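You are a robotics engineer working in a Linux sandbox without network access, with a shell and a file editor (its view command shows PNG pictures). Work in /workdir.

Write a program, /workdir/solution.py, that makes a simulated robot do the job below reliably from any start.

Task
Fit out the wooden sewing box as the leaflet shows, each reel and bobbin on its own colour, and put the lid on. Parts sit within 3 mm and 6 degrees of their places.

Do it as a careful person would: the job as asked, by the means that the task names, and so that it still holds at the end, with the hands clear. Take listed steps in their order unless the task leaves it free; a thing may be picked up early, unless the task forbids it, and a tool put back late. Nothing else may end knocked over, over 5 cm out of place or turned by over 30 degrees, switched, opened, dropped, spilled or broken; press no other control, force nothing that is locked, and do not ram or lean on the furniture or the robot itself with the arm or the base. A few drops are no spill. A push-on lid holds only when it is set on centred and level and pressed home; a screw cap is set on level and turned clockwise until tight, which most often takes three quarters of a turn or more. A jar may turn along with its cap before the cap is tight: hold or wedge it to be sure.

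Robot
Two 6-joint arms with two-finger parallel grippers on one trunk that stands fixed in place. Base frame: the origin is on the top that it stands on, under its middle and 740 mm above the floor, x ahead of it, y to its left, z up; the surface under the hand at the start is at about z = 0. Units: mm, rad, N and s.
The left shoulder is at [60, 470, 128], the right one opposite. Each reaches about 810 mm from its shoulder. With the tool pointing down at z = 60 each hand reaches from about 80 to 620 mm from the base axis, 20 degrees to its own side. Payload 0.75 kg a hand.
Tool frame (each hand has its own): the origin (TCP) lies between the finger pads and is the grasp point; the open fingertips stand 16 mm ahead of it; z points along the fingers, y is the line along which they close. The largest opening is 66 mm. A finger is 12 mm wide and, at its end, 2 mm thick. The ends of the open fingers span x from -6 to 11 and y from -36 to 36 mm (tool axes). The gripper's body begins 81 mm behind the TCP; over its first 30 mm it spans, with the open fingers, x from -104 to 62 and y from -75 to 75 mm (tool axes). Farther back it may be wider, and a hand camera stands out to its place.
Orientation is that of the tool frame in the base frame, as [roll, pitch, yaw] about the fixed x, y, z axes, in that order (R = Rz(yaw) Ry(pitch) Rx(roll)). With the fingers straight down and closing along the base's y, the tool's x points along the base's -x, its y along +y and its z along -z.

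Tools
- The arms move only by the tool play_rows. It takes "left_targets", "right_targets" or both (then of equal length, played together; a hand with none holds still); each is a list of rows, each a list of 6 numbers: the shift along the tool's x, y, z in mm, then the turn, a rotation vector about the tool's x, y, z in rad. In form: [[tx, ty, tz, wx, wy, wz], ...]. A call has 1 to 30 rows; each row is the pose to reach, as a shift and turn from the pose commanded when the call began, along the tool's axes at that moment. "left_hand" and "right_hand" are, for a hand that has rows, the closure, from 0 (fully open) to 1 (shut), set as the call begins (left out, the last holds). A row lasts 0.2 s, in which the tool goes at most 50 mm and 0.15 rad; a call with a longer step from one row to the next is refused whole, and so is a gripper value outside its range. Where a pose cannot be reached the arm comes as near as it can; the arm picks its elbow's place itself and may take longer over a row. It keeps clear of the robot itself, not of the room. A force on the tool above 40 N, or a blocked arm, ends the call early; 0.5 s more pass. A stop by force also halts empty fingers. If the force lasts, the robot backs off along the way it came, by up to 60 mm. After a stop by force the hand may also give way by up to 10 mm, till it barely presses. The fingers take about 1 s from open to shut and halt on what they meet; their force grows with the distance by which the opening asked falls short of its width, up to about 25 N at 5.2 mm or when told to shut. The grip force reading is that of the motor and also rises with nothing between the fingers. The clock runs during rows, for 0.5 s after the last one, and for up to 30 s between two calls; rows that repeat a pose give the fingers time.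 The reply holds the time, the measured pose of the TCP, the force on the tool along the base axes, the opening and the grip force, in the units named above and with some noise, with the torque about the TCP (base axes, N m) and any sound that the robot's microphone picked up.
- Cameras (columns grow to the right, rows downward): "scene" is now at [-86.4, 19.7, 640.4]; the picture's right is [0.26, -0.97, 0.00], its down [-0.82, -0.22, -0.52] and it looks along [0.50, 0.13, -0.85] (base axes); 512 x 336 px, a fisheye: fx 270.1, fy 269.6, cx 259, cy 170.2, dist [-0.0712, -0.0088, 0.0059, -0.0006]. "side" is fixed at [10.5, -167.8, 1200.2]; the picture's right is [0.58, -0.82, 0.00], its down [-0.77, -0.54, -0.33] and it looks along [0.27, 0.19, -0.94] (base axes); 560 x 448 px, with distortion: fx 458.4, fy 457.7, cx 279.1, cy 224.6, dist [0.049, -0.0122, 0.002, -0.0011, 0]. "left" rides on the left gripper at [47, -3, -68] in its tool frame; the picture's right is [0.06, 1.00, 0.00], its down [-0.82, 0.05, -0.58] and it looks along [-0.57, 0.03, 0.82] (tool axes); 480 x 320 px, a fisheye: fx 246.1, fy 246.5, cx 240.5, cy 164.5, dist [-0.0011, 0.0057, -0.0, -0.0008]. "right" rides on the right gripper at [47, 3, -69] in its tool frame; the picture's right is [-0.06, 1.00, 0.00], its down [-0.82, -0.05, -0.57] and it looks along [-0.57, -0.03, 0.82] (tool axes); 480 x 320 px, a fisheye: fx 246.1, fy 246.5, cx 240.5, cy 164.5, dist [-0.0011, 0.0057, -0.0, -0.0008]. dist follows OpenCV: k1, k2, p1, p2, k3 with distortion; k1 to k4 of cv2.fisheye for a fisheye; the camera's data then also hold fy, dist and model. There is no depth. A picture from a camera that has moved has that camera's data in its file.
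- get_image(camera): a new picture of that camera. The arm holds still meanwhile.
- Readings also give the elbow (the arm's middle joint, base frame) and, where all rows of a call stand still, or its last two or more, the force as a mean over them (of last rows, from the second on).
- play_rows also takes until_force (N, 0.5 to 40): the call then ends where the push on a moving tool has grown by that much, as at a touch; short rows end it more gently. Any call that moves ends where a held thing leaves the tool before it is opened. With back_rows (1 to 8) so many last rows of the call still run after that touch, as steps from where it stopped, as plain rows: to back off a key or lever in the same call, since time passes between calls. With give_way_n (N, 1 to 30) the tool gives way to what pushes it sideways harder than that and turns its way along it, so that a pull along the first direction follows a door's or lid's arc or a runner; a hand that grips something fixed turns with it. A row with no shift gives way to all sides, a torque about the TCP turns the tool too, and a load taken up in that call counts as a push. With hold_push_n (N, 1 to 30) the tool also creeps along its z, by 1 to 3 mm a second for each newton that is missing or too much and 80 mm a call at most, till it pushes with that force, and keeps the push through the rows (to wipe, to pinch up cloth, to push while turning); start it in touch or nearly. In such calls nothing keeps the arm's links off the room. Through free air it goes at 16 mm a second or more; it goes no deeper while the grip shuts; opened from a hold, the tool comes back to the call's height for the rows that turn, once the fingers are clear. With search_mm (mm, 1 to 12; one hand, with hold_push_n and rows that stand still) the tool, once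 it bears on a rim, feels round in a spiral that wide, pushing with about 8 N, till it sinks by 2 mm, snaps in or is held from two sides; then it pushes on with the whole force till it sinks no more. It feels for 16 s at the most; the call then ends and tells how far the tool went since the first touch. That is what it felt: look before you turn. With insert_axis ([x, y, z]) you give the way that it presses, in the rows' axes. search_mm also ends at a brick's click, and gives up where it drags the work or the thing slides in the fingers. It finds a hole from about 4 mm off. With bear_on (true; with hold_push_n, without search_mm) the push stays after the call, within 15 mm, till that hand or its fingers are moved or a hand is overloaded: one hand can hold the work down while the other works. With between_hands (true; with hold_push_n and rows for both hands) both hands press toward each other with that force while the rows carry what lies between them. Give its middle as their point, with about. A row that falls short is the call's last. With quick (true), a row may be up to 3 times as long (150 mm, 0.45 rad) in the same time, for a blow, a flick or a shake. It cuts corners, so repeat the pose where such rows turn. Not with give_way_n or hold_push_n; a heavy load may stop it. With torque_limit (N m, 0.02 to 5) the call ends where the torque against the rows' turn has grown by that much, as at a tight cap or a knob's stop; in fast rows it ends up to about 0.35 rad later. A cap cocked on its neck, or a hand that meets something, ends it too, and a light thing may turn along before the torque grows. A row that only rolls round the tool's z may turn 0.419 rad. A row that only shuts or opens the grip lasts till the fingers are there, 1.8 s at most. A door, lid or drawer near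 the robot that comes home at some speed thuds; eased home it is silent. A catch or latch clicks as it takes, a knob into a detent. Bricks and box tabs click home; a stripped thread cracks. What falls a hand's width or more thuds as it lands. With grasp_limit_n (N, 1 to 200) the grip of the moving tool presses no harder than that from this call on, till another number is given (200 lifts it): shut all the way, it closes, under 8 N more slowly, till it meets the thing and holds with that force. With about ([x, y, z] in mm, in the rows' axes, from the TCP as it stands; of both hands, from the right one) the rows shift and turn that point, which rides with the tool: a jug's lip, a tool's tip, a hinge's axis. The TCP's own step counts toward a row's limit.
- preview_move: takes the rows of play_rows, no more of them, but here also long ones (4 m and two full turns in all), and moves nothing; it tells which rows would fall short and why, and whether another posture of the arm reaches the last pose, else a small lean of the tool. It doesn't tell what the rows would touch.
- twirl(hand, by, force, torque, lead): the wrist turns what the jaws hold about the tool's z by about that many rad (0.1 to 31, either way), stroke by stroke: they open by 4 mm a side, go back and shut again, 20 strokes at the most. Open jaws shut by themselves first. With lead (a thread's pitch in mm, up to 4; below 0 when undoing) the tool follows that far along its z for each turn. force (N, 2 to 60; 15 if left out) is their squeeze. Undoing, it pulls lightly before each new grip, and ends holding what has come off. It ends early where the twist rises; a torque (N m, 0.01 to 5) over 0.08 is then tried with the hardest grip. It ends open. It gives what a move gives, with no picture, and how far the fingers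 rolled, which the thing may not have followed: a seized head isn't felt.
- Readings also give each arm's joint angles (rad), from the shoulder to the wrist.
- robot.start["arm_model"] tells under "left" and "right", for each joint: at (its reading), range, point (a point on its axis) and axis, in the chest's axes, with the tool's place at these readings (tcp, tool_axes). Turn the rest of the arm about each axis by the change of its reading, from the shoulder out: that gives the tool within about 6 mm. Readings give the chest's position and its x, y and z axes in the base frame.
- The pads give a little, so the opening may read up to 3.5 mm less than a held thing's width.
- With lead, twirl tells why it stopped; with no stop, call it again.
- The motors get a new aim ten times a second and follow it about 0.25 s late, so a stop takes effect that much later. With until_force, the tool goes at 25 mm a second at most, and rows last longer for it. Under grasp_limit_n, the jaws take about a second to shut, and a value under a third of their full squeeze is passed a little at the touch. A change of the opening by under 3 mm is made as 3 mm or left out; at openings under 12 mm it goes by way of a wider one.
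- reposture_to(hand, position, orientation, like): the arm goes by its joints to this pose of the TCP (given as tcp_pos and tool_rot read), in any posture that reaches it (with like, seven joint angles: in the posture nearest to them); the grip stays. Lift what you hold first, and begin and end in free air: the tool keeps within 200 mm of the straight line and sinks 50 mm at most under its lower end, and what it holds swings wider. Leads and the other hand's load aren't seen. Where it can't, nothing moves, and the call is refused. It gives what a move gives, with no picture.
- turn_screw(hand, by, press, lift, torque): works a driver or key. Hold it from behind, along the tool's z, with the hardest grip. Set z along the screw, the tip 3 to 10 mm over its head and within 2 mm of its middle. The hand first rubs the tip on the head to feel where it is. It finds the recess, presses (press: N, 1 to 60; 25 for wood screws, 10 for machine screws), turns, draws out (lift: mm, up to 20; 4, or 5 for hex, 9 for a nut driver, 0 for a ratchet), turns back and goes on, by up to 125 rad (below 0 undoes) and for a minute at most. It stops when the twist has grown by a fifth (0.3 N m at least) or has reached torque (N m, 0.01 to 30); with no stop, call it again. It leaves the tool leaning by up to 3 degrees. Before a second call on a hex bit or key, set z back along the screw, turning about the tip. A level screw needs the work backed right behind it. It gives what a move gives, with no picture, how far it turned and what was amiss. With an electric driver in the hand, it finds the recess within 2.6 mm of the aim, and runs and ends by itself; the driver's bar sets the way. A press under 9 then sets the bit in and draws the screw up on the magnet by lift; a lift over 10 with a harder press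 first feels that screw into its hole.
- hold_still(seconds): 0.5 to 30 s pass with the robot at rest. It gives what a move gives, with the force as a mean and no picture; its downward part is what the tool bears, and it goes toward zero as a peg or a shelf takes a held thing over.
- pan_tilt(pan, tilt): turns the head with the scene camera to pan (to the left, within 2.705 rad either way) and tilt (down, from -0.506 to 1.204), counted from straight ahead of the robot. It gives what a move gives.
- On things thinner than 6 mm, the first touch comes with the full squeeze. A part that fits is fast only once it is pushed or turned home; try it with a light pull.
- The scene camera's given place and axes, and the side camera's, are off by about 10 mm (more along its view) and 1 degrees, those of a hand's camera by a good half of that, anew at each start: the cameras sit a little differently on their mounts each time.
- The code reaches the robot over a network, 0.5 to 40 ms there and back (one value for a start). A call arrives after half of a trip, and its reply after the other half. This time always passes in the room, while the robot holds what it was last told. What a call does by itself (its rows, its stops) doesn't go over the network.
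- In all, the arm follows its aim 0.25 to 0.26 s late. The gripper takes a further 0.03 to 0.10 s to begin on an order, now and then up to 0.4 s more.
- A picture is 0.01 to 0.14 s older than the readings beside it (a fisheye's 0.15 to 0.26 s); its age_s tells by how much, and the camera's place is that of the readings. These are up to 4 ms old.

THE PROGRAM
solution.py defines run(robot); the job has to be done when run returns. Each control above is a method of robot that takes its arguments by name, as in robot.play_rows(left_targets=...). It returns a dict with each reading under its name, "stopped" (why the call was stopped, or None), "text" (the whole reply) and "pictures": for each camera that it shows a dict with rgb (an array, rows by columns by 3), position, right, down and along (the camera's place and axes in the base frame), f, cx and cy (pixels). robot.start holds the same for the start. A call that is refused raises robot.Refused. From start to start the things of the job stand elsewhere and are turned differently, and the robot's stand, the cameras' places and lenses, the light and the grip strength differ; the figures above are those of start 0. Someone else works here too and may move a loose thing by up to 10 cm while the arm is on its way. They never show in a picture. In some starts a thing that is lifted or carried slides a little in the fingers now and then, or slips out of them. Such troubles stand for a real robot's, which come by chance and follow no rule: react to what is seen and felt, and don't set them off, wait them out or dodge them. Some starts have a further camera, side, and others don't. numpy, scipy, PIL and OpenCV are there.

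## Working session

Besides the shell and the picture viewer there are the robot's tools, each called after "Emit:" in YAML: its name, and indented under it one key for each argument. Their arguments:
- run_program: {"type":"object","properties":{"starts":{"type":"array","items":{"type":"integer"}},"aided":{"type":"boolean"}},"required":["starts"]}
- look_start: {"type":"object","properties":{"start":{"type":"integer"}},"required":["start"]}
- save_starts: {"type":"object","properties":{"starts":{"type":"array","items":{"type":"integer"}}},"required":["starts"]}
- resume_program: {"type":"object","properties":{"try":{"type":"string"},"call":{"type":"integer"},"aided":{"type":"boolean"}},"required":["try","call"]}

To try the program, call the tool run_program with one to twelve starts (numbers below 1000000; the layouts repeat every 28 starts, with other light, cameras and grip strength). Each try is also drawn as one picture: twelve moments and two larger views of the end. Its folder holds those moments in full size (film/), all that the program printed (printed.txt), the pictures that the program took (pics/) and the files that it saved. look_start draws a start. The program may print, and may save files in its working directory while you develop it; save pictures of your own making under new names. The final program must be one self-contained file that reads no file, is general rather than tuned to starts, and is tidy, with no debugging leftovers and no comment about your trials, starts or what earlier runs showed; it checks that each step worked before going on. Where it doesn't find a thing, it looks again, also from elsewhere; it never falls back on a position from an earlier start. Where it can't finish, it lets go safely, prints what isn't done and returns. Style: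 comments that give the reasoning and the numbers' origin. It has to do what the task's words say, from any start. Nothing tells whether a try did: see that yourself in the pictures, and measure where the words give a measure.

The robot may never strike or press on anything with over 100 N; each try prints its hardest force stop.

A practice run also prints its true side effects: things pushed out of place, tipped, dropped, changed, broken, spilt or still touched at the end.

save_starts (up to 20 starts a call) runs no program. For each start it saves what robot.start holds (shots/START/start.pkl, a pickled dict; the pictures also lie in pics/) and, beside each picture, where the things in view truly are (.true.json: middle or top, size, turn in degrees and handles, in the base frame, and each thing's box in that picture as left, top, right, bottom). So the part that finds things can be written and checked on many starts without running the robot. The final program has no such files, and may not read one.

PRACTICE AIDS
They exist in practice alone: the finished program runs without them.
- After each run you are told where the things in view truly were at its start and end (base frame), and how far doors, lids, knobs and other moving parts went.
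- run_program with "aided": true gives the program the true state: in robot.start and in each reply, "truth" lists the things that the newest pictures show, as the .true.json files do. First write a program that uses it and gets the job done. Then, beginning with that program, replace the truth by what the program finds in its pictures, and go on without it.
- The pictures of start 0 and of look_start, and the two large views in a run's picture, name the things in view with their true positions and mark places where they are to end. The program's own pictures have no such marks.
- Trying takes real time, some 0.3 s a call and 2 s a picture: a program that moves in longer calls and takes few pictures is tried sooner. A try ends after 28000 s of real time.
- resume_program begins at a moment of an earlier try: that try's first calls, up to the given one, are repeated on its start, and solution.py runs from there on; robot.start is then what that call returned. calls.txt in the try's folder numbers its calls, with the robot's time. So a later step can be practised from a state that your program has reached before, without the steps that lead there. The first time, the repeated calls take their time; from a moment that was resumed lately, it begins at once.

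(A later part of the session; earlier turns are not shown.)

Emit:
run_program:
  starts: [0,3,4,5,6,9,10,13]
  aided: true

```text
start 0: the program ran to its end; ended at 953 s after 840 calls; force stops 0; side effects: none; picture: runs/033_start0/film.png
truly, at the start (base frame, mm): wooden sewing box middle [238.0, 85.0, 34.0], turned -5.0 degrees; long divider middle [296.0, -140.0, 30.0], turned -13.0 degrees; short divider middle [303.0, -109.0, 30.0], turned -13.0 degrees; short divider middle [310.0, -78.0, 30.0], turned -13.0 degrees; red cotton reel middle [151.0, 360.0, 22.0], turned -7.0 degrees; red plastic bobbin middle [354.0, 265.0, 21.0], turned -90.0 degrees; blue cotton reel middle [444.0, 389.0, 30.0], turned 32.0 degrees; blue plastic bobbin middle [354.0, 445.0, 21.0], turned -90.0 degrees; green cotton reel middle [229.0, 552.0, 22.0], turned -65.0 degrees; green plastic bobbin middle [354.0, 385.0, 21.0], turned -90.0 degrees; yellow cotton reel middle [560.0, 431.0, 22.0], turned 176.0 degrees; yellow plastic bobbin middle [354.0, 325.0, 21.0], turned -90.0 degrees; pincushion middle [282.0, 443.0, 26.0], turned -90.0 degrees; round tape measure middle [471.0, -34.0, 11.0], turned 32.0 degrees; silver thimble middle [292.0, 556.0, 11.0], turned -156.0 degrees; needle case middle [440.0, 257.0, 33.0], turned 51.0 degrees
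truly, at the end (base frame, mm): wooden sewing box middle [238.0, 91.0, 34.0], turned -4.0 degrees; long divider middle [238.0, 91.0, 32.0], turned 176.0 degrees; short divider middle [283.0, 87.0, 32.0], turned 86.0 degrees; short divider middle [195.0, 95.0, 32.0], turned -94.0 degrees; red cotton reel middle [151.0, 360.0, 22.0], turned -7.0 degrees; red plastic bobbin middle [348.0, 269.0, 21.0], turned -89.0 degrees; blue cotton reel middle [437.0, 393.0, 30.0], turned 33.0 degrees; blue plastic bobbin middle [259.0, 115.0, 44.0], turned 178.0 degrees; green cotton reel middle [229.0, 552.0, 22.0], turned -65.0 degrees; green plastic bobbin middle [347.0, 388.0, 21.0], turned -89.0 degrees; yellow cotton reel middle [560.0, 431.0, 22.0], turned 176.0 degrees; yellow plastic bobbin middle [262.0, 153.0, 44.0], turned 83.0 degrees; pincushion middle [274.0, 446.0, 26.0], turned -90.0 degrees; round tape measure middle [323.0, 41.0, 21.0], turned 62.0 degrees; silver thimble middle [292.0, 556.0, 11.0], turned -156.0 degrees; needle case middle [434.0, 262.0, 33.0], turned 52.0 degrees
DROPPED short divider 144 [302. -64. 112.]
injected slip
the fingers missed the short divider
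DROPPED yellow bobbin 184 [324. 230.  81.]
injected slip
DROPPED blue bobbin 35 [357. 447.  39.]
injected slip
DROPPED tape measure 120 [450. -31.  71.]
injected slip
DROPPED lid 74 [ 356. -400.   63.]
injected slip
not done []
cpu 94 pictures 175

start 3: the program ran to its end; ended at 1811 s after 1368 calls; force stops 0; side effects: none; picture: runs/033_start3/film.png
truly, at the start (base frame, mm): wooden sewing box middle [286.0, -12.0, 34.0], turned -87.0 degrees; long divider middle [327.0, -264.0, 30.0], turned -8.0 degrees; short divider middle [332.0, -233.0, 30.0], turned -8.0 degrees; short divider middle [336.0, -201.0, 30.0], turned -8.0 degrees; red cotton reel middle [209.0, 469.0, 22.0], turned 5.0 degrees; red plastic bobbin middle [354.0, 215.0, 21.0], turned -90.0 degrees; blue cotton reel middle [109.0, 115.0, 22.0], turned -70.0 degrees; blue plastic bobbin middle [354.0, 395.0, 21.0], turned -90.0 degrees; green cotton reel middle [604.0, 291.0, 22.0], turned 30.0 degrees; green plastic bobbin middle [354.0, 335.0, 21.0], turned -90.0 degrees; yellow cotton reel middle [490.0, 356.0, 22.0], turned -84.0 degrees; yellow plastic bobbin middle [354.0, 275.0, 21.0], turned -90.0 degrees; pincushion middle [57.0, 198.0, 18.0], turned -68.0 degrees; round tape measure middle [272.0, 184.0, 19.0], turned 103.0 degrees; silver thimble middle [382.0, 153.0, 9.0], turned -29.0 degrees; needle case middle [181.0, 374.0, 25.0], turned -39.0 degrees
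truly, at the end (base frame, mm): wooden sewing box middle [286.0, -12.0, 34.0], turned -87.0 degrees; long divider middle [286.0, -12.0, 32.0], turned 93.0 degrees; short divider middle [289.0, -56.0, 32.0], turned 3.0 degrees; short divider middle [283.0, 32.0, 32.0], turned 3.0 degrees; red cotton reel middle [205.0, 469.0, 22.0], turned -1.0 degrees; red plastic bobbin middle [352.0, 217.0, 21.0], turned -89.0 degrees; blue cotton reel middle [109.0, 115.0, 22.0], turned -70.0 degrees; blue plastic bobbin middle [312.0, -30.0, 44.0], turned 122.0 degrees; green cotton reel middle [604.0, 291.0, 22.0], turned 30.0 degrees; green plastic bobbin middle [269.0, -3.0, 16.0], turned -75.0 degrees; yellow cotton reel middle [327.0, 58.0, 32.0], turned 125.0 degrees; yellow plastic bobbin middle [351.0, 277.0, 21.0], turned -89.0 degrees; pincushion middle [57.0, 198.0, 18.0], turned -68.0 degrees; round tape measure middle [271.0, 185.0, 19.0], turned 104.0 degrees; silver thimble middle [242.0, 4.0, 41.0], turned 121.0 degrees; needle case middle [181.0, 374.0, 25.0], turned -39.0 degrees
DROPPED short divider 64 [ 333. -232.   57.]
injected slip
DROPPED yellow reel 266 [444. 214.  81.]
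injected slip
DROPPED blue bobbin 36 [352. 398.  39.]
injected slip
DROPPED thimble 78 [383. 167.  71.]
injected slip
the fingers missed the thimble
the fingers missed the thimble
the thimble is not to be found
DROPPED lid 37 [ 431. -440.   20.]
injected slip
not done []
cpu 189 pictures 347

start 4: the program ran to its end; ended at 1325 s after 1438 calls; force stops 0; side effects: none; picture: runs/033_start4/film.png
truly, at the start (base frame, mm): wooden sewing box middle [278.0, 44.0, 34.0], turned -95.0 degrees; long divider middle [274.0, -207.0, 30.0], turned -5.0 degrees; short divider middle [277.0, -175.0, 30.0], turned -5.0 degrees; short divider middle [279.0, -143.0, 30.0], turned -5.0 degrees; red cotton reel middle [115.0, 329.0, 22.0], turned -142.0 degrees; red plastic bobbin middle [304.0, 265.0, 21.0], turned -90.0 degrees; blue cotton reel middle [371.0, 232.0, 30.0], turned 73.0 degrees; blue plastic bobbin middle [304.0, 445.0, 21.0], turned -90.0 degrees; green cotton reel middle [195.0, 427.0, 30.0], turned 60.0 degrees; green plastic bobbin middle [304.0, 385.0, 21.0], turned -90.0 degrees; yellow cotton reel middle [291.0, 579.0, 22.0], turned 10.0 degrees; yellow plastic bobbin middle [304.0, 325.0, 21.0], turned -90.0 degrees; pincushion middle [500.0, 316.0, 18.0], turned 139.0 degrees; round tape measure middle [507.0, 483.0, 11.0], turned -140.0 degrees; silver thimble middle [483.0, 410.0, 11.0], turned -72.0 degrees; needle case middle [250.0, 296.0, 33.0], turned -147.0 degrees
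truly, at the end (base frame, mm): wooden sewing box middle [277.0, 45.0, 34.0], turned -95.0 degrees; long divider middle [278.0, 45.0, 32.0], turned -95.0 degrees; short divider middle [273.0, 1.0, 32.0], turned 175.0 degrees; short divider middle [282.0, 89.0, 32.0], turned 175.0 degrees; red cotton reel middle [115.0, 329.0, 22.0], turned -142.0 degrees; red plastic bobbin middle [303.0, 267.0, 21.0], turned -90.0 degrees; blue cotton reel middle [371.0, 235.0, 30.0], turned 74.0 degrees; blue plastic bobbin middle [303.0, 447.0, 21.0], turned -90.0 degrees; green cotton reel middle [194.0, 429.0, 30.0], turned 60.0 degrees; green plastic bobbin middle [304.0, 62.0, 44.0], turned -53.0 degrees; yellow cotton reel middle [291.0, 579.0, 22.0], turned 10.0 degrees; yellow plastic bobbin middle [338.0, 21.0, 44.0], turned -32.0 degrees; pincushion middle [500.0, 316.0, 18.0], turned 139.0 degrees; round tape measure middle [225.0, -38.0, 21.0], turned 43.0 degrees; silver thimble middle [483.0, 410.0, 11.0], turned -72.0 degrees; needle case middle [249.0, 298.0, 33.0], turned -147.0 degrees
DROPPED long divider 147 [ 293. -127.   90.]
injected slip
the short divider would not go in
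the short divider would not go in
there is no room for the hand as it holds the short divider
there is no room for the hand as it holds the short divider
DROPPED yellow bobbin 76 [304. 323.  83.]
injected slip
DROPPED green bobbin 363 [334. 119.  87.]
injected slip
DROPPED tape measure 439 [441. 186. 167.]
injected slip
DROPPED lid 450 [325. -67. 188.]
injected slip
not done []
cpu 123 pictures 304

start 5: the program crashed; ended at 317 s after 226 calls; force stops 0; side effects: none; picture: runs/033_start5/film.png
truly, at the start (base frame, mm): wooden sewing box middle [272.0, 1.0, 34.0], turned -92.0 degrees; long divider middle [358.0, -277.0, 30.0], turned -4.0 degrees; short divider middle [360.0, -245.0, 30.0], turned -4.0 degrees; short divider middle [362.0, -213.0, 30.0], turned -4.0 degrees; red cotton reel middle [257.0, 378.0, 30.0], turned 80.0 degrees; red plastic bobbin middle [304.0, 215.0, 21.0], turned -90.0 degrees; blue cotton reel middle [166.0, 380.0, 14.0], turned -85.0 degrees; blue plastic bobbin middle [304.0, 395.0, 21.0], turned -90.0 degrees; green cotton reel middle [68.0, 127.0, 22.0], turned -22.0 degrees; green plastic bobbin middle [304.0, 335.0, 21.0], turned -90.0 degrees; yellow cotton reel middle [420.0, 100.0, 22.0], turned -133.0 degrees; yellow plastic bobbin middle [304.0, 275.0, 21.0], turned -90.0 degrees; pincushion middle [524.0, 360.0, 18.0], turned 108.0 degrees; round tape measure middle [357.0, 462.0, 11.0], turned 52.0 degrees; silver thimble middle [448.0, 294.0, 11.0], turned -7.0 degrees; needle case middle [216.0, 330.0, 33.0], turned -32.0 degrees
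truly, at the end (base frame, mm): wooden sewing box middle [293.0, -24.0, 34.0], turned -140.0 degrees; long divider middle [435.0, 175.0, 39.0], turned 77.0 degrees; short divider middle [359.0, -247.0, 30.0], turned -4.0 degrees; short divider middle [362.0, -215.0, 30.0], turned -4.0 degrees; red cotton reel middle [257.0, 378.0, 30.0], turned 80.0 degrees; red plastic bobbin middle [304.0, 215.0, 21.0], turned -90.0 degrees; blue cotton reel middle [166.0, 380.0, 14.0], turned -85.0 degrees; blue plastic bobbin middle [304.0, 395.0, 21.0], turned -90.0 degrees; green cotton reel middle [68.0, 127.0, 22.0], turned -22.0 degrees; green plastic bobbin middle [304.0, 335.0, 21.0], turned -90.0 degrees; yellow cotton reel middle [420.0, 100.0, 22.0], turned -133.0 degrees; yellow plastic bobbin middle [304.0, 275.0, 21.0], turned -90.0 degrees; pincushion middle [524.0, 360.0, 18.0], turned 108.0 degrees; round tape measure middle [357.0, 462.0, 11.0], turned 52.0 degrees; silver thimble middle [453.0, 315.0, 11.0], turned -12.0 degrees; needle case middle [216.0, 330.0, 33.0], turned -32.0 degrees
DROPPED long divider 290 [282. -14.  82.]
injected slip
the other hand can't take the long divider
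the other hand can't take the long divider
the other hand can't take the long divider
the other hand can't take the long divider
the other hand can't take the long divider
the other hand can't take the long divider
the other hand can't take the long divider
END the long divider can't be put down
cpu 51 pictures 69
Traceback (most recent call last):
  File "solution.py", line 2776, in run
    try: (globals().get('run2') or _run)(robot)
         ~~~~~~~~~~~~~~~~~~~~~~~~~~~~~~~^^^^^^^
  File "solution.py", line 2733, in run2
    for a in job.arms.values(): job.park(a)
                                ~~~~~~~~^^^
  File "solution.py", line 1686, in park
    self.travel(arm, PARK[arm.side], 0)
    ~~~~~~~~~~~^^^^^^^^^^^^^^^^^^^^^^^^
  File "solution.py", line 1664, in travel
    arm.follow(path, 42, rest, **options)
    ~~~~~~~~~~^^^^^^^^^^^^^^^^^^^^^^^^^^^
  File "solution.py", line 902, in follow
    self.play(aims[1:] + aims[-1:] * rest, **options)
    ~~~~~~~~~^^^^^^^^^^^^^^^^^^^^^^^^^^^^^^^^^^^^^^^^
  File "solution.py", line 2711, in play_inj
    _play(a,aims,**o)
    ~~~~~^^^^^^^^^^^^
  File "solution.py", line 880, in play
    raise Trouble(reply["stopped"] or "the arm was held back")
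<run_path>.Trouble: stopped in row 8 (left hand): the held thing left the tool; the commanded pose is now the measured one

start 6: the program ran to its end; ended at 3699 s after 1891 calls; force stops 0; side effects: none; picture: runs/033_start6/film.png
truly, at the start (base frame, mm): wooden sewing box middle [262.0, -10.0, 34.0], turned -91.0 degrees; long divider middle [320.0, -301.0, 30.0], turned 6.0 degrees; short divider middle [316.0, -269.0, 30.0], turned 6.0 degrees; short divider middle [313.0, -237.0, 30.0], turned 6.0 degrees; red cotton reel middle [163.0, 310.0, 30.0], turned -154.0 degrees; red plastic bobbin middle [268.0, 217.0, 21.0], turned -93.0 degrees; blue cotton reel middle [488.0, 296.0, 22.0], turned -144.0 degrees; blue plastic bobbin middle [278.0, 397.0, 21.0], turned -93.0 degrees; green cotton reel middle [240.0, 167.0, 25.0], turned -173.0 degrees; green plastic bobbin middle [275.0, 337.0, 21.0], turned -93.0 degrees; yellow cotton reel middle [415.0, 309.0, 22.0], turned -149.0 degrees; yellow plastic bobbin middle [272.0, 277.0, 21.0], turned -93.0 degrees; pincushion middle [348.0, 531.0, 18.0], turned -160.0 degrees; round tape measure middle [198.0, 526.0, 11.0], turned -127.0 degrees; silver thimble middle [528.0, 402.0, 11.0], turned 45.0 degrees; needle case middle [201.0, 421.0, 33.0], turned 122.0 degrees
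truly, at the end (base frame, mm): wooden sewing box middle [262.0, -10.0, 34.0], turned -91.0 degrees; long divider middle [325.0, -331.0, 16.0], turned 7.0 degrees; short divider middle [316.0, -267.0, 30.0], turned 7.0 degrees; short divider middle [312.0, -235.0, 30.0], turned 7.0 degrees; red cotton reel middle [162.0, 314.0, 30.0], turned -154.0 degrees; red plastic bobbin middle [325.0, 8.0, 44.0], turned -96.0 degrees; blue cotton reel middle [488.0, 296.0, 22.0], turned -144.0 degrees; blue plastic bobbin middle [278.0, 400.0, 21.0], turned -94.0 degrees; green cotton reel middle [305.0, -79.0, 32.0], turned -42.0 degrees; green plastic bobbin middle [274.0, 340.0, 21.0], turned -94.0 degrees; yellow cotton reel middle [415.0, 309.0, 22.0], turned -149.0 degrees; yellow plastic bobbin middle [270.0, 280.0, 21.0], turned -94.0 degrees; pincushion middle [348.0, 531.0, 18.0], turned -160.0 degrees; round tape measure middle [330.0, 55.0, 35.0], turned -70.0 degrees; silver thimble middle [528.0, 402.0, 11.0], turned 45.0 degrees; needle case middle [201.0, 425.0, 33.0], turned 122.0 degrees
DROPPED long divider 63 [ 311. -295.   60.]
injected slip
the fingers missed the long divider
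no hand can get at the long divider
no hand can get at the long divider
no hand can get at the long divider
DROPPED green reel 96 [229. 177.  86.]
injected slip
DROPPED red bobbin 117 [274. 188.  86.]
injected slip
DROPPED tape measure 624 [338.  65.  98.]
injected slip
the tape measure is not to be found
the tape measure is not to be found
the tape measure is not to be found
the tape measure is not to be found
the tape measure is not to be found
the tape measure is not to be found
the tape measure is not to be found
the tape measure is not to be found
the tape measure is not to be found
not done ['long divider', 'short divider', 'short divider', 'tape measure', 'lid']
cpu 391 pictures 674

start 9: the program ran to its end; ended at 885 s after 779 calls; force stops 0; side effects: none; picture: runs/033_start9/film.png
truly, at the start (base frame, mm): wooden sewing box middle [241.0, 6.0, 34.0], turned 32.0 degrees; long divider middle [230.0, -263.0, 30.0], turned -12.0 degrees; short divider middle [237.0, -231.0, 30.0], turned -12.0 degrees; short divider middle [243.0, -200.0, 30.0], turned -12.0 degrees; red cotton reel middle [444.0, 360.0, 22.0], turned -31.0 degrees; red plastic bobbin middle [304.0, 215.0, 21.0], turned -90.0 degrees; blue cotton reel middle [128.0, 265.0, 22.0], turned 119.0 degrees; blue plastic bobbin middle [304.0, 395.0, 21.0], turned -90.0 degrees; green cotton reel middle [289.0, 544.0, 22.0], turned -10.0 degrees; green plastic bobbin middle [304.0, 335.0, 21.0], turned -90.0 degrees; yellow cotton reel middle [478.0, 260.0, 22.0], turned -167.0 degrees; yellow plastic bobbin middle [304.0, 275.0, 21.0], turned -90.0 degrees; pincushion middle [224.0, 408.0, 26.0], turned -147.0 degrees; round tape measure middle [198.0, 219.0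, 19.0], turned -113.0 degrees; silver thimble middle [390.0, 319.0, 19.0], turned -170.0 degrees; needle case middle [339.0, 525.0, 25.0], turned -2.0 degrees
truly, at the end (base frame, mm): wooden sewing box middle [241.0, 7.0, 34.0], turned 32.0 degrees; long divider middle [241.0, 7.0, 32.0], turned -148.0 degrees; short divider middle [279.0, 30.0, 32.0], turned 122.0 degrees; short divider middle [204.0, -16.0, 32.0], turned 122.0 degrees; red cotton reel middle [126.0, -14.0, 32.0], turned 153.0 degrees; red plastic bobbin middle [304.0, 215.0, 21.0], turned -90.0 degrees; blue cotton reel middle [309.0, 102.0, 32.0], turned 4.0 degrees; blue plastic bobbin middle [304.0, 395.0, 21.0], turned -90.0 degrees; green cotton reel middle [289.0, 544.0, 22.0], turned -10.0 degrees; green plastic bobbin middle [304.0, 335.0, 21.0], turned -90.0 degrees; yellow cotton reel middle [478.0, 260.0, 22.0], turned -167.0 degrees; yellow plastic bobbin middle [304.0, 275.0, 21.0], turned -90.0 degrees; pincushion middle [224.0, 408.0, 26.0], turned -147.0 degrees; round tape measure middle [340.0, 17.0, 21.0], turned -1.0 degrees; silver thimble middle [390.0, 319.0, 19.0], turned -170.0 degrees; needle case middle [339.0, 525.0, 25.0], turned -2.0 degrees
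DROPPED long divider 129 [ 241. -232.   90.]
injected slip
DROPPED blue reel 49 [133. 264.  42.]
injected slip
DROPPED red reel 546 [203.  15.  81.]
injected slip
DROPPED tape measure 350 [340.  18.  61.]
injected slip
DROPPED lid 509 [ 323. -108.  177.]
injected slip
not done []
cpu 81 pictures 159

start 10: the program ran to its end; ended at 870 s after 837 calls; force stops 0; side effects: none; picture: runs/033_start10/film.png
truly, at the start (base frame, mm): wooden sewing box middle [320.0, -33.0, 34.0], turned -172.0 degrees; long divider middle [332.0, -251.0, 30.0], turned -6.0 degrees; short divider middle [335.0, -219.0, 30.0], turned -6.0 degrees; short divider middle [338.0, -187.0, 30.0], turned -6.0 degrees; red cotton reel middle [430.0, 492.0, 22.0], turned 23.0 degrees; red plastic bobbin middle [354.0, 215.0, 21.0], turned -90.0 degrees; blue cotton reel middle [116.0, 103.0, 22.0], turned -158.0 degrees; blue plastic bobbin middle [354.0, 395.0, 21.0], turned -90.0 degrees; green cotton reel middle [346.0, 148.0, 14.0], turned 177.0 degrees; green plastic bobbin middle [354.0, 335.0, 21.0], turned -90.0 degrees; yellow cotton reel middle [456.0, 131.0, 22.0], turned -66.0 degrees; yellow plastic bobbin middle [354.0, 275.0, 21.0], turned -90.0 degrees; pincushion middle [118.0, 219.0, 18.0], turned 105.0 degrees; round tape measure middle [236.0, 411.0, 18.0], turned -129.0 degrees; silver thimble middle [252.0, 262.0, 19.0], turned 93.0 degrees; needle case middle [208.0, 338.0, 9.0], turned -89.0 degrees
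truly, at the end (base frame, mm): wooden sewing box middle [320.0, -34.0, 34.0], turned -172.0 degrees; long divider middle [320.0, -34.0, 32.0], turned 8.0 degrees; short divider middle [277.0, -40.0, 32.0], turned 98.0 degrees; short divider middle [364.0, -28.0, 32.0], turned 98.0 degrees; red cotton reel middle [430.0, 492.0, 22.0], turned 23.0 degrees; red plastic bobbin middle [348.0, -93.0, 44.0], turned -87.0 degrees; blue cotton reel middle [116.0, 103.0, 22.0], turned -158.0 degrees; blue plastic bobbin middle [353.0, 397.0, 21.0], turned -90.0 degrees; green cotton reel middle [259.0, -86.0, 32.0], turned 160.0 degrees; green plastic bobbin middle [353.0, 337.0, 21.0], turned -90.0 degrees; yellow cotton reel middle [456.0, 131.0, 22.0], turned -66.0 degrees; yellow plastic bobbin middle [353.0, 277.0, 21.0], turned -90.0 degrees; pincushion middle [118.0, 219.0, 18.0], turned 105.0 degrees; round tape measure middle [228.0, -2.0, 21.0], turned 64.0 degrees; silver thimble middle [251.0, 264.0, 19.0], turned 93.0 degrees; needle case middle [208.0, 338.0, 9.0], turned -89.0 degrees
DROPPED long divider 65 [ 334. -250.   58.]
injected slip
DROPPED green reel 98 [349. 127.  93.]
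injected slip
DROPPED red bobbin 122 [371. 178.  91.]
injected slip
DROPPED tape measure 429 [200. 141.  37.]
injected slip
DROPPED lid 458 [ 364. -123.  164.]
injected slip
not done []
cpu 98 pictures 170

start 13: the program ran to its end; ended at 2768 s after 1572 calls; force stops 0; side effects: none; picture: runs/033_start13/film.png
truly, at the start (base frame, mm): wooden sewing box middle [218.0, 20.0, 34.0], turned -5.0 degrees; long divider middle [364.0, -207.0, 30.0], turned 0.0 degrees; short divider middle [364.0, -175.0, 30.0], turned 0.0 degrees; short divider middle [364.0, -143.0, 30.0], turned 0.0 degrees; red cotton reel middle [534.0, 417.0, 22.0], turned -156.0 degrees; red plastic bobbin middle [354.0, 265.0, 21.0], turned -90.0 degrees; blue cotton reel middle [159.0, 299.0, 22.0], turned 125.0 degrees; blue plastic bobbin middle [354.0, 445.0, 21.0], turned -90.0 degrees; green cotton reel middle [158.0, 361.0, 22.0], turned 28.0 degrees; green plastic bobbin middle [354.0, 385.0, 21.0], turned -90.0 degrees; yellow cotton reel middle [582.0, 350.0, 22.0], turned -128.0 degrees; yellow plastic bobbin middle [354.0, 325.0, 21.0], turned -90.0 degrees; pincushion middle [479.0, 532.0, 18.0], turned 95.0 degrees; round tape measure middle [233.0, 249.0, 17.0], turned 18.0 degrees; silver thimble middle [536.0, 299.0, 11.0], turned 172.0 degrees; needle case middle [249.0, 319.0, 33.0], turned 154.0 degrees
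truly, at the end (base frame, mm): wooden sewing box middle [218.0, 20.0, 34.0], turned -5.0 degrees; long divider middle [218.0, 20.0, 32.0], turned -5.0 degrees; short divider middle [349.0, -110.0, 2.0], turned 6.0 degrees; short divider middle [174.0, 24.0, 32.0], turned 85.0 degrees; red cotton reel middle [534.0, 417.0, 22.0], turned -156.0 degrees; red plastic bobbin middle [354.0, 267.0, 21.0], turned -90.0 degrees; blue cotton reel middle [159.0, 299.0, 22.0], turned 125.0 degrees; green cotton reel middle [290.0, 58.0, 32.0], turned -99.0 degrees; green plastic bobbin middle [353.0, 387.0, 21.0], turned -90.0 degrees; yellow cotton reel middle [582.0, 350.0, 22.0], turned -128.0 degrees; yellow plastic bobbin middle [242.0, 81.0, 44.0], turned 141.0 degrees; pincushion middle [262.0, 39.0, 65.0], turned -31.0 degrees; round tape measure middle [232.0, 250.0, 17.0], turned 18.0 degrees; silver thimble middle [536.0, 299.0, 11.0], turned 172.0 degrees; needle case middle [249.0, 320.0, 33.0], turned 154.0 degrees; glazed lid middle [400.0, -355.0, 18.0], turned -1.0 degrees
DROPPED short divider 127 [ 359. -144.   78.]
injected slip
the fingers missed the short divider
the fingers missed the short divider
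the fingers missed the short divider
the fingers missed the short divider
DROPPED green reel 67 [168. 360.  61.]
injected slip
DROPPED yellow bobbin 213 [335. 195.  84.]
injected slip
DROPPED pincushion 702 [256.  23. 105.]
injected slip
not done ['short divider', 'pincushion', 'lid']
cpu 552 pictures 462
```

```bash
cd /workdir; ls; wc -l src/*; ls runs | tail -12
```

```text
build
common.py
dev.py
devhead.py
devtail.py
exp1.py
exp2.py
exp3.py
exp4.py
exp40.py
exp5.py
exp6.py
exp7.py
exp8.py
exp_d1.py
exp_d2.py
exp_inject.py
exp_x.py
explib.py
explib2.py
pics
py
runs
shots
solution.py
src
start0
tmp
   147 src/a_geom.py
   171 src/b_shape.py
   149 src/c_fit.py
    60 src/d_chain.py
   199 src/e_things.py
   270 src/f_arm.py
    41 src/g_box.py
   181 src/g_match.py
   109 src/h_room.py
   230 src/i_plan.py
   234 src/j_worker.py
   462 src/k_find.py
   435 src/l_job.py
  2688 total
032_start6
032_start7
032_start8
032_start9
033_start0
033_start10
033_start13
033_start3
033_start4
033_start5
033_start6
033_start9
```

```bash
cd /workdir; cat src/l_job.py
```

```text
# ----------------------------------------------------------------------------------------------
# The job
# ----------------------------------------------------------------------------------------------
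def rise_of(part, T):
    """The height of a part's underside at T; of a divider or the lid, that of its highest corner."""
    return T[2, 3] + (0 if part.round else np.abs(T[2, :2]) @ part.solids[0][3:5])


class Job(Finder):
    def approach(self, arm, thing, plan):
        """Bring the open hand over a thing and look again. Returns whether the plan still suits."""
        part, start = thing.shape, squared(thing.shape, thing.T)
        target, opening = start @ plan.take, opening_to_take(self.room, plan.span)
        try:
            self.rise(arm)
            self.travel(arm, shifted(target, way_in(target) * (above(target, start) - target)[2, 3]), **arm.opened(opening))
            if not arm.reaches(target):
                raise Trouble("the hand would come too near to the robot")
        except Trouble as trouble:
            note("refused", trouble)
            self.room.refused.append((arm.side, target))
            return False
        view = self.look(arm)
        arm.plan, thing.T = plan, start
        if arm.mate.held:
            return bool(self.refit(thing, [view], 7))
        self.notice(view, [thing] if part.round else ())
        # The rack's turn may have been settled only now, which swaps a divider's ends.
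        if norm(gap(thing.T, start)[3:]) > 0.3:
            return False
        if not self.refit(thing, [view], 7):
            thing.lose()
            self.notice(view)
            return False
        before, now = (pose_costs(self.room, arm.side, T @ plan.take, thing, T, opening, lenient=True) for T in (start, thing.T))
        suits = np.isfinite(now) and now < before + 6
        if not suits and norm(gap(thing.T, start)[:3]) < 3:
            self.room.refused.append((arm.side, target))
        return suits

    def grasp(self, arm, thing):
        """Go down round the thing, shut the fingers, and check that they hold it."""
        plan, target = arm.plan, thing.T @ arm.plan.take
        arm.come_down(shifted(target, 6 * way_in(target)), way_in(target))
        if self.refit(thing, [self.look(arm)], 2) is False:
            if not arm.mate.held:
                thing.lose()
            raise Trouble("the " + thing.name + " has been moved")
        # For the 4 mm edges of a lying divider, the fingertips have to bear on what it lies on.
        target = raised(thing.T @ plan.take, -3 if thing.shape.flat and plan.span > 10 else 0)
        arm.creep(np.eye(4), target, 1.2)
        off = gap(arm.tool, target)[:3]
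        arm.grip(0)
        note("grasp", off, arm.width)
        if not arm.holds():
            self.let_go(arm, opening_to_take(self.room, plan.span))
            thing.score = 0.0
            raise Trouble("the fingers missed the " + thing.name)
        # The pads centre the thing. From here on its axes are those in which it will be left.
        hold = inv(arm.tool) @ thing.T
        hold[1, 3] -= (hold @ plan.take)[1, 3]
        arm.held, thing.handled = thing, True
        arm.hold = arm.first_hold = hold @ plan.take @ inv(plan.leave)

    def choose(self, thing):
        """The best next move for a thing, of those whose poses the robot allows; a tight one if there is no other."""
        room = self.room
        for room.gap, room.daring in ((15, 0), (7, 0), (7, 3)):
            for _ in range(25):
                plan = next_move(room, thing)
                if plan is None:
                    break
                poses = squared(thing.shape, thing.T) @ plan.take, plan.goal @ plan.leave
                refused = [(plan.side, T) for T in poses if not self.arms[plan.side].reaches(T, False)]
                if not refused:
                    return plan
                note("preview refused", plan.cost)
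                room.refused += refused
        room.refused.clear()
        thing.score = 0.0
        raise Trouble("no hand can get at the " + thing.name)

    def fell_in(self, thing):
        """Whether a thing that slipped from the fingers has dropped into its seat."""
        if thing.T is not None and norm(thing.middle - apply(self.rig.box() @ thing.seat, UP * thing.shape.height / 2)) < 4:
            thing.seated = True
            self.inspect(thing, [])
        return thing.seated

    def take(self, thing):
        """Find a thing and pick it up. Returns the arm that holds it, or None if that needs another go."""
        part = thing.shape
        for _ in range(3):
            if thing.T is None:
                self.seek(thing)
                if self.fell_in(thing):
                    return None
            if thing.T is not None and part.round and (part.shiny or lean(thing.T) > 0.06 or thing.score < part.clear):
                self.study(thing)
            if thing.T is not None:
                break
        else:
            raise Trouble("the " + thing.name + " is not to be found")
        plan = self.choose(thing)
        note("==", thing.name, plan.side, plan.onto, plan.cost, thing.T[:3, 3], lean(thing.T))
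        arm = self.arms[plan.side]
        self.park(arm.mate)
        if not self.approach(arm, thing, plan):
            return None
        self.grasp(arm, thing)
        self.lift(arm)
        return arm

    def lift(self, arm):
        """Lift what the hand has just taken. If the rack comes along with a divider, put it back and try again.

        Leant outward by over the slot's play of 2.5 degrees, a divider jams; leant inward, it sheds the rack."""
        rack, start, foot = self.room.rack, arm.tool, arm.held.T[:3, 3]
        racked = arm.held in dict(self.groups(rack)[0]) if rack.T is not None else False
        for inward in (2 * DEG, 4 * DEG, 6 * DEG):
            if racked:
                turn = rack.T[:3, 0] * inward * round(apply(inv(rack.T), foot)[1] / 32)
                arm.line(pose(foot, rot(turn)) @ pose(-foot) @ start, 8)
            self.rise(arm, 3)
            view = self.measure_load(arm, fresh=True)[0]
            if not racked or inward > 5 * DEG or self.stands(rack, view):
                return
            arm.come_down(raised(start, 20))
            arm.creep(np.eye(4), start, 2)

    def let_go(self, arm, opening, seated=False):
        self.carry(arm)
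        arm.grip(opening)
        if arm.held:
            arm.held.seated, arm.held = seated, None
        self.rise(arm, 3)

    def post_helper(self, arm):
        """Bring the other hand's camera to where it sees the held thing from the side, and the box with it."""
        helper, part, seat = arm.mate, arm.held.shape, self.rig.box() @ arm.held.seat
        toward, lens = bearing(helper.side, seat[:3, 3]), self.lens[helper.side]
        options = np.array(list(itertools.product(toward + np.arange(-6, 7) * 0.25, np.array([50, 60, 68]) * DEG,
                                                  (230, 270, 320), (70, 95, 120))))
        poses = np.array([camera_pose(np.r_[seat[:2, 3], z], *option) for *option, z in options])
        outline = outline_balls(part)[:, :3]
        P = np.vstack([apply(raised(seat, part.gate + 11), outline), apply(raised(seat, 15), outline)])
        shown = np.array([lens.sees(lens.pixels(apply(inv(T @ self.rig.mount(helper.side)), P))).mean() for T in poses])
        azimuth, slant, distance, _ = options.T
        cost = 3 * np.cos(azimuth - heading(seat)) ** 2 + abs(azimuth - toward) / 2 + distance / 100 - 2 * slant - 8 * shown
        poses = poses[np.argsort(cost)]
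        for _ in range(3):
            view = self.go_and_look(helper, poses)
            note("helper", view and view.box_fit and view.box_fit.share)
            if view is None or view.box_fit:
                break
            poses = poses[norm(poses[:, :3, 3] - helper.tool[:3, 3], axis=1) > 50]
        return helper if view and view.box_fit else None

    def respin(self, arm, goals, onto):
        """Choose among goals for the held thing as it now sits in the fingers, and a turn about its axis.

        Returns the goal's index; the thing's axes are turned to suit."""
        thing, part = arm.held, arm.held.shape
        spins = np.array([flat_pose(0, 0, 0, a) for a in np.arange(0, 6.28, np.pi / 12 if part.round else np.pi)])
        cost = np.array([leave_costs(self.room, arm.side, goal @ spins @ inv(arm.hold), thing, goal, onto, arm.plan.span, True)
                         for goal in goals])
        note("spin", cost[0, 0], cost.min(1))
        cost[:, 0] -= 3
        if not np.isfinite(cost.min()):
            raise Trouble("there is no room for the hand as it holds the " + thing.name)
        i, k = np.unravel_index(cost.argmin(), cost.shape)
        arm.hold, arm.first_hold = arm.hold @ inv(spins[k]), arm.first_hold @ inv(spins[k])
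        return i

    def arrive(self, arm):
        """Carry the held thing to above its seat, and make sure that the box is still there.

        Returns the arm that watches, if any, and where the thing is to be let go."""
        thing = arm.held
        for attempt in range(3):
            self.rise(arm)
            self.park(arm.mate)
            goals = seat_goals(self.room, thing)
            choice = self.respin(arm, goals, "seat")
            self.travel(arm, above(goals[choice] @ inv(arm.hold), goals[choice]))
            view = self.measure_load(arm)[0]
            helper = None if thing.shape.round else self.post_helper(arm)
            fits = [v.box_fit for v in (self.measure_load(arm, helper) if helper else [view]) if v.box_fit]
            note("arrive", [(f.count, round(f.share, 2)) for f in fits])
            if any(fit.share > (0.66 if thing.shape is not LID else 0.58) - 0.1 * attempt for fit in fits):
                return helper, thing.shape.leaves[choice]
            self.find_box_again()
        raise Trouble("the box is not where it should be")

    def height(self, arm):
        """How far the held thing is above its seat."""
        self.carry(arm)
        off = inv(self.rig.box() @ arm.held.seat) @ arm.held.T
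        note("off", off[:3, 3], rotvec(off) / DEG, arm.force)
        return rise_of(arm.held.shape, off)

    def centre(self, arm, goal):
        """Steer the held thing, at the height that it has, to within 0.8 mm of a goal. Returns the miss."""
        for strides in range(9):
            miss = gap(goal, arm.tool @ arm.hold)
            if norm(miss[:2]) < 0.8 or strides == 8:
                note("centre", strides, miss[:3])
                return norm(miss[:2])
            arm.creep(arm.hold, raised(goal, -miss[2]))

    def press_home(self, arm, helper, at):
        """Lower a divider that is in its slots, or the lid, till it bears on its seat. Returns whether it does."""
        height = self.height(arm)
        for sway in (0, 0.6, 1.2, 1.8):
            # Halfway down, the notches of two dividers meet: that takes short strides again.
            if height > 30 and not sway:
                arm.creep(arm.hold, at(27), 3)
            if height < 15 or arm.creep(arm.hold, at(min(height, 22) - 7), 1, sway):
                arm.creep(arm.hold, at(-3), 2.5 - sway, sway)
            self.measure_load(arm, helper)
            height = self.height(arm)
            if height < 2:
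                return True
            if height > arm.held.shape.free:
                break
            arm.line(at(height + 3) @ inv(arm.hold), 8, 1)
        return False

    def insert(self, arm):
        """Fit the held thing in its seat and let go."""
        thing, part = arm.held, arm.held.shape
        helper, leave = self.arrive(arm)

        def at(height):
            return shifted(self.rig.box() @ thing.seat @ pose(UP * height, leave[:3, :3]), doubt)

        # What one picture tells least is how far off a small thing is: each attempt allows for another error.
        sight = unit(thing.middle - (arm.tool @ CAMERA[arm.side])[:3, 3]) * (1, 1, 0) * (part.round and part.width < 40)
        # A long thing tips in the fingers if one end is caught, so it is tried less far past its gate.
        end, bite = leave[2, 3], 9 if part.round else 5
        for attempt in range(6 if part.round else 10):
            doubt = sight * (0, 3, -3, 5.5, 0, -5.5)[attempt % 6]
            arm.come_down(at(max(part.gate, end) + (8 if part.round else 11)) @ inv(arm.hold))
            self.measure_load(arm, helper)
            self.height(arm)
            arm.creep(arm.hold, at(max(part.gate - bite, end)), 1, min(0.4 * attempt, 1.0 if part.round else 1.5))
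            if not part.round:
                self.measure_load(arm, helper)
            if self.height(arm) > part.free:
                continue
            if part.flat:
                arm.creep(arm.hold, at(part.gate - 13), 2)
                self.measure_load(arm, helper)
                if self.height(arm) > part.free - 3:
                    continue
            if part.round and end < part.gate - bite:
                arm.creep(arm.hold, at(end), 3)
                if self.height(arm) > part.free - 2.5:
                    continue
            # Nothing guides a wide part as it falls the last few mm: off centre it lands on its ring.
            if part.width > 40 and self.centre(arm, at(end)) > 1.4 + 0.3 * attempt:
                continue
            if part.round or self.press_home(arm, helper, at):
                note("attempts", attempt + 1)
                return self.let_go(arm, opening_to_leave(part.width), True)
        raise Trouble("the " + thing.name + " would not go in")

    def set_down(self, arm, goal):
        """Stand or lay the held thing on the table; going 3 mm too low makes sure that it is down."""
        thing = arm.held
        if lean(goal) < 0.1:
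            self.respin(arm, [goal], "table")
        self.travel(arm, above(goal @ inv(arm.hold), goal))
        self.measure_load(arm)
        if not arm.reaches(goal @ inv(arm.hold)):
            raise Trouble("the hand would come too near to the robot")
        arm.come_down(raised(goal, 12) @ inv(arm.hold))
        arm.creep(arm.hold, raised(goal, -3), 2)
        self.let_go(arm, arm.plan.span + 12)
        thing.T, thing.score = goal, 0.7
        self.notice(self.look(arm))

    def hand_over(self, giver, goal):
        """Pass the held thing to the other hand."""
        thing, taker = giver.held, giver.mate
        self.park(taker)
        self.travel(giver, goal @ inv(giver.hold))
        self.measure_load(giver)
        for _ in range(3):
            self.carry(giver)
            options = plans(self.room, thing, thing.T, seat_goals(self.room, thing), "seat", [taker.side], [self.figure(giver)])
            if options and self.approach(taker, thing, options[0]):
                break
        else:
            raise Trouble("the other hand can't take the " + thing.name)
        self.grasp(taker, thing)
        giver.grip(opening_to_take(self.room, giver.plan.span))
        giver.held = None
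        giver.line(giver.tool @ pose((0, 0, -50)), 20)
        self.park(giver)
        self.measure_load(taker, fresh=True)

    def deliver(self, arm):
        """Bring the held thing where the arm's plan wants it."""
        thing, plan = arm.held, arm.plan
        if plan.onto == "table":
            return self.set_down(arm, plan.goal)
        if plan.onto == "hand":
            self.hand_over(arm, plan.goal)
            return self.deliver(arm.mate)
        self.insert(arm)
        self.inspect(thing, [self.look(arm)])

    def sits(self, thing, views):
        """Whether these views together show a thing in its seat: True, False, or None if they leave it open."""
        part, seat = thing.shape, self.rig.box() @ thing.seat
        prior = information((3, 3, 1.5), 0.08 if part.round else 0.02)
        fit = max((self.fit(thing, views, raised(seat, dz), prior, (4, 3, 2)) for dz in (0, 4, 8)),
                  key=lambda f: f.share - 0.01 * (f.T[2, 3] - seat[2, 3]))
        exact = self.fit(thing, views, seat, information(0.3, 0.005), (3, 2))
        off = inv(seat) @ fit.T
        aside = norm(apply(off, UP * part.height / 2)[:2])
        note("sits", thing.name, len(views), fit.count, fit.share, exact.share, aside, rise_of(part, off), lean(off) / DEG)
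        # Just inside the task's 3 mm and 6 degrees. A thing that rests on anything is off by more.
        if fit.count > 20 and fit.share > 0.45 and aside < 2.8 and rise_of(part, off) < 2.5 and lean(off) < 5.5 * DEG:
            return True
        return False if fit.count > 60 and (fit.share > max(0.45, exact.share + 0.12) or exact.share < 0.2) else None

    def inspect(self, thing, first):
        """Make sure that a thing sits, with up to four views if the first don't show it. One that doesn't is loose again."""
        part, views, verdict = thing.shape, [], None
        more = self.close_views(apply(self.rig.box() @ thing.seat, UP * part.height), 200 + part.half_length / 2, 30)
        for count, view in enumerate(itertools.chain(first, more), 1):
            if view.box_seen is not None:
                views.append(view)
            for seen in views:
                seen.T = self.rig.box() @ inv(seen.box_seen)
            scene = self.room.scene([thing])
            views = [v for v in views if self.in_view(v, part, self.rig.box() @ thing.seat, scene + v.others) > 0.2]
            # A wide part has play in its ring, and one view can't tell its height from its place.
            if count >= len(first) and len(views) > (part.width > 40):
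                verdict = self.sits(thing, views)
            if verdict or len(views) > 3:
                break
        if verdict is False:
            thing.seated, thing.T, thing.score = False, self.rig.box() @ thing.seat, 0.0

    def put_aside(self, arm):
        """Change the arm's plan: the held thing goes onto the table, to be taken anew."""
        thing, plan = arm.held, arm.plan
        for place in free_spots(self.room, thing, [arm.side], 8):
            goals = [flat_pose(*place, 0, yaw) for yaw in np.arange(12) * np.pi / 6]
            cost = pose_costs(self.room, arm.side, np.array(goals) @ inv(arm.hold), thing, goals[0], plan.span + 12)
            if np.isfinite(cost.min()):
                plan.goal, plan.onto = goals[cost.argmin()], "table"
                return

    def recover(self):
        """After trouble, lift the hands clear and see what they still hold."""
        for arm in self.arms.values():
            try:
                arm.play([arm.aim])
                if arm.held and not arm.holds():
                    self.carry(arm)
                    arm.held.lose()
                    arm.held = None
                self.rise(arm)
                if arm.held:
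                    self.measure_load(arm)
                    self.rise(arm)
            except Trouble:
                continue

    def holder(self):
        return next((arm for arm in self.arms.values() if arm.held), None)

    def fit_in(self, thing):
        """Take a thing to its seat, by way of the table or the other hand if need be. Returns whether it sits."""
        troubles = 0
        for _ in range(20):
            if thing.seated or troubles > (7 if self.holder() else 4):
                break
            try:
                arm = self.holder() or self.take(thing)
                if arm:
                    self.deliver(arm)
            except Trouble as trouble:
                note("TROUBLE", trouble)
                print(trouble)
                troubles += 1
                self.recover()
                if self.holder() and (troubles > 3 or thing.shape.round and troubles % 2 == 0):
                    self.put_aside(self.holder())
        if self.holder():
            raise Trouble("the " + thing.name + " can't be put down")
        return thing.seated

    def fit_all(self, things):
        """Fit these things in their order and look them over; what doesn't sit then gets a second go."""
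        for _ in range(2):
            for thing in things:
                TAG[0] = thing.name
                if not self.fit_in(thing) and not thing.shape.round:
                    return False
            TAG[0] = "review"
            views = list(itertools.islice(self.close_views(apply(self.rig.box(), UP * 30), 250, 20), 2))
            for thing in [t for t in things if t.seated]:
                self.inspect(thing, views)
            if all(thing.seated for thing in things):
                return True
        return False

    def work(self):
        *parts, lid = self.room.kit
        self.get_ready()
        self.sweep(np.ones(len(TABLE_POINTS), np.float32), lambda: all(t.score > t.shape.clear for t in parts[3:]))
        for large in (self.room.board, lid, self.room.rack):
            self.examine(large)
        if self.fit_all(parts[:3]) and self.fit_all(parts):
            self.fit_all([lid])


def run(robot):
    job = Job(robot)
    try:
        job.work()
    except Trouble as trouble:
        print(trouble)
    for arm in job.arms.values():
        try:
            job.park(arm)
        except Trouble as trouble:
            print(trouble)
    left = [thing.name for thing in job.room.kit if not thing.seated]
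    print("Not done: " + ", ".join(left) if left else "The box is fitted out and its lid is on.")
```

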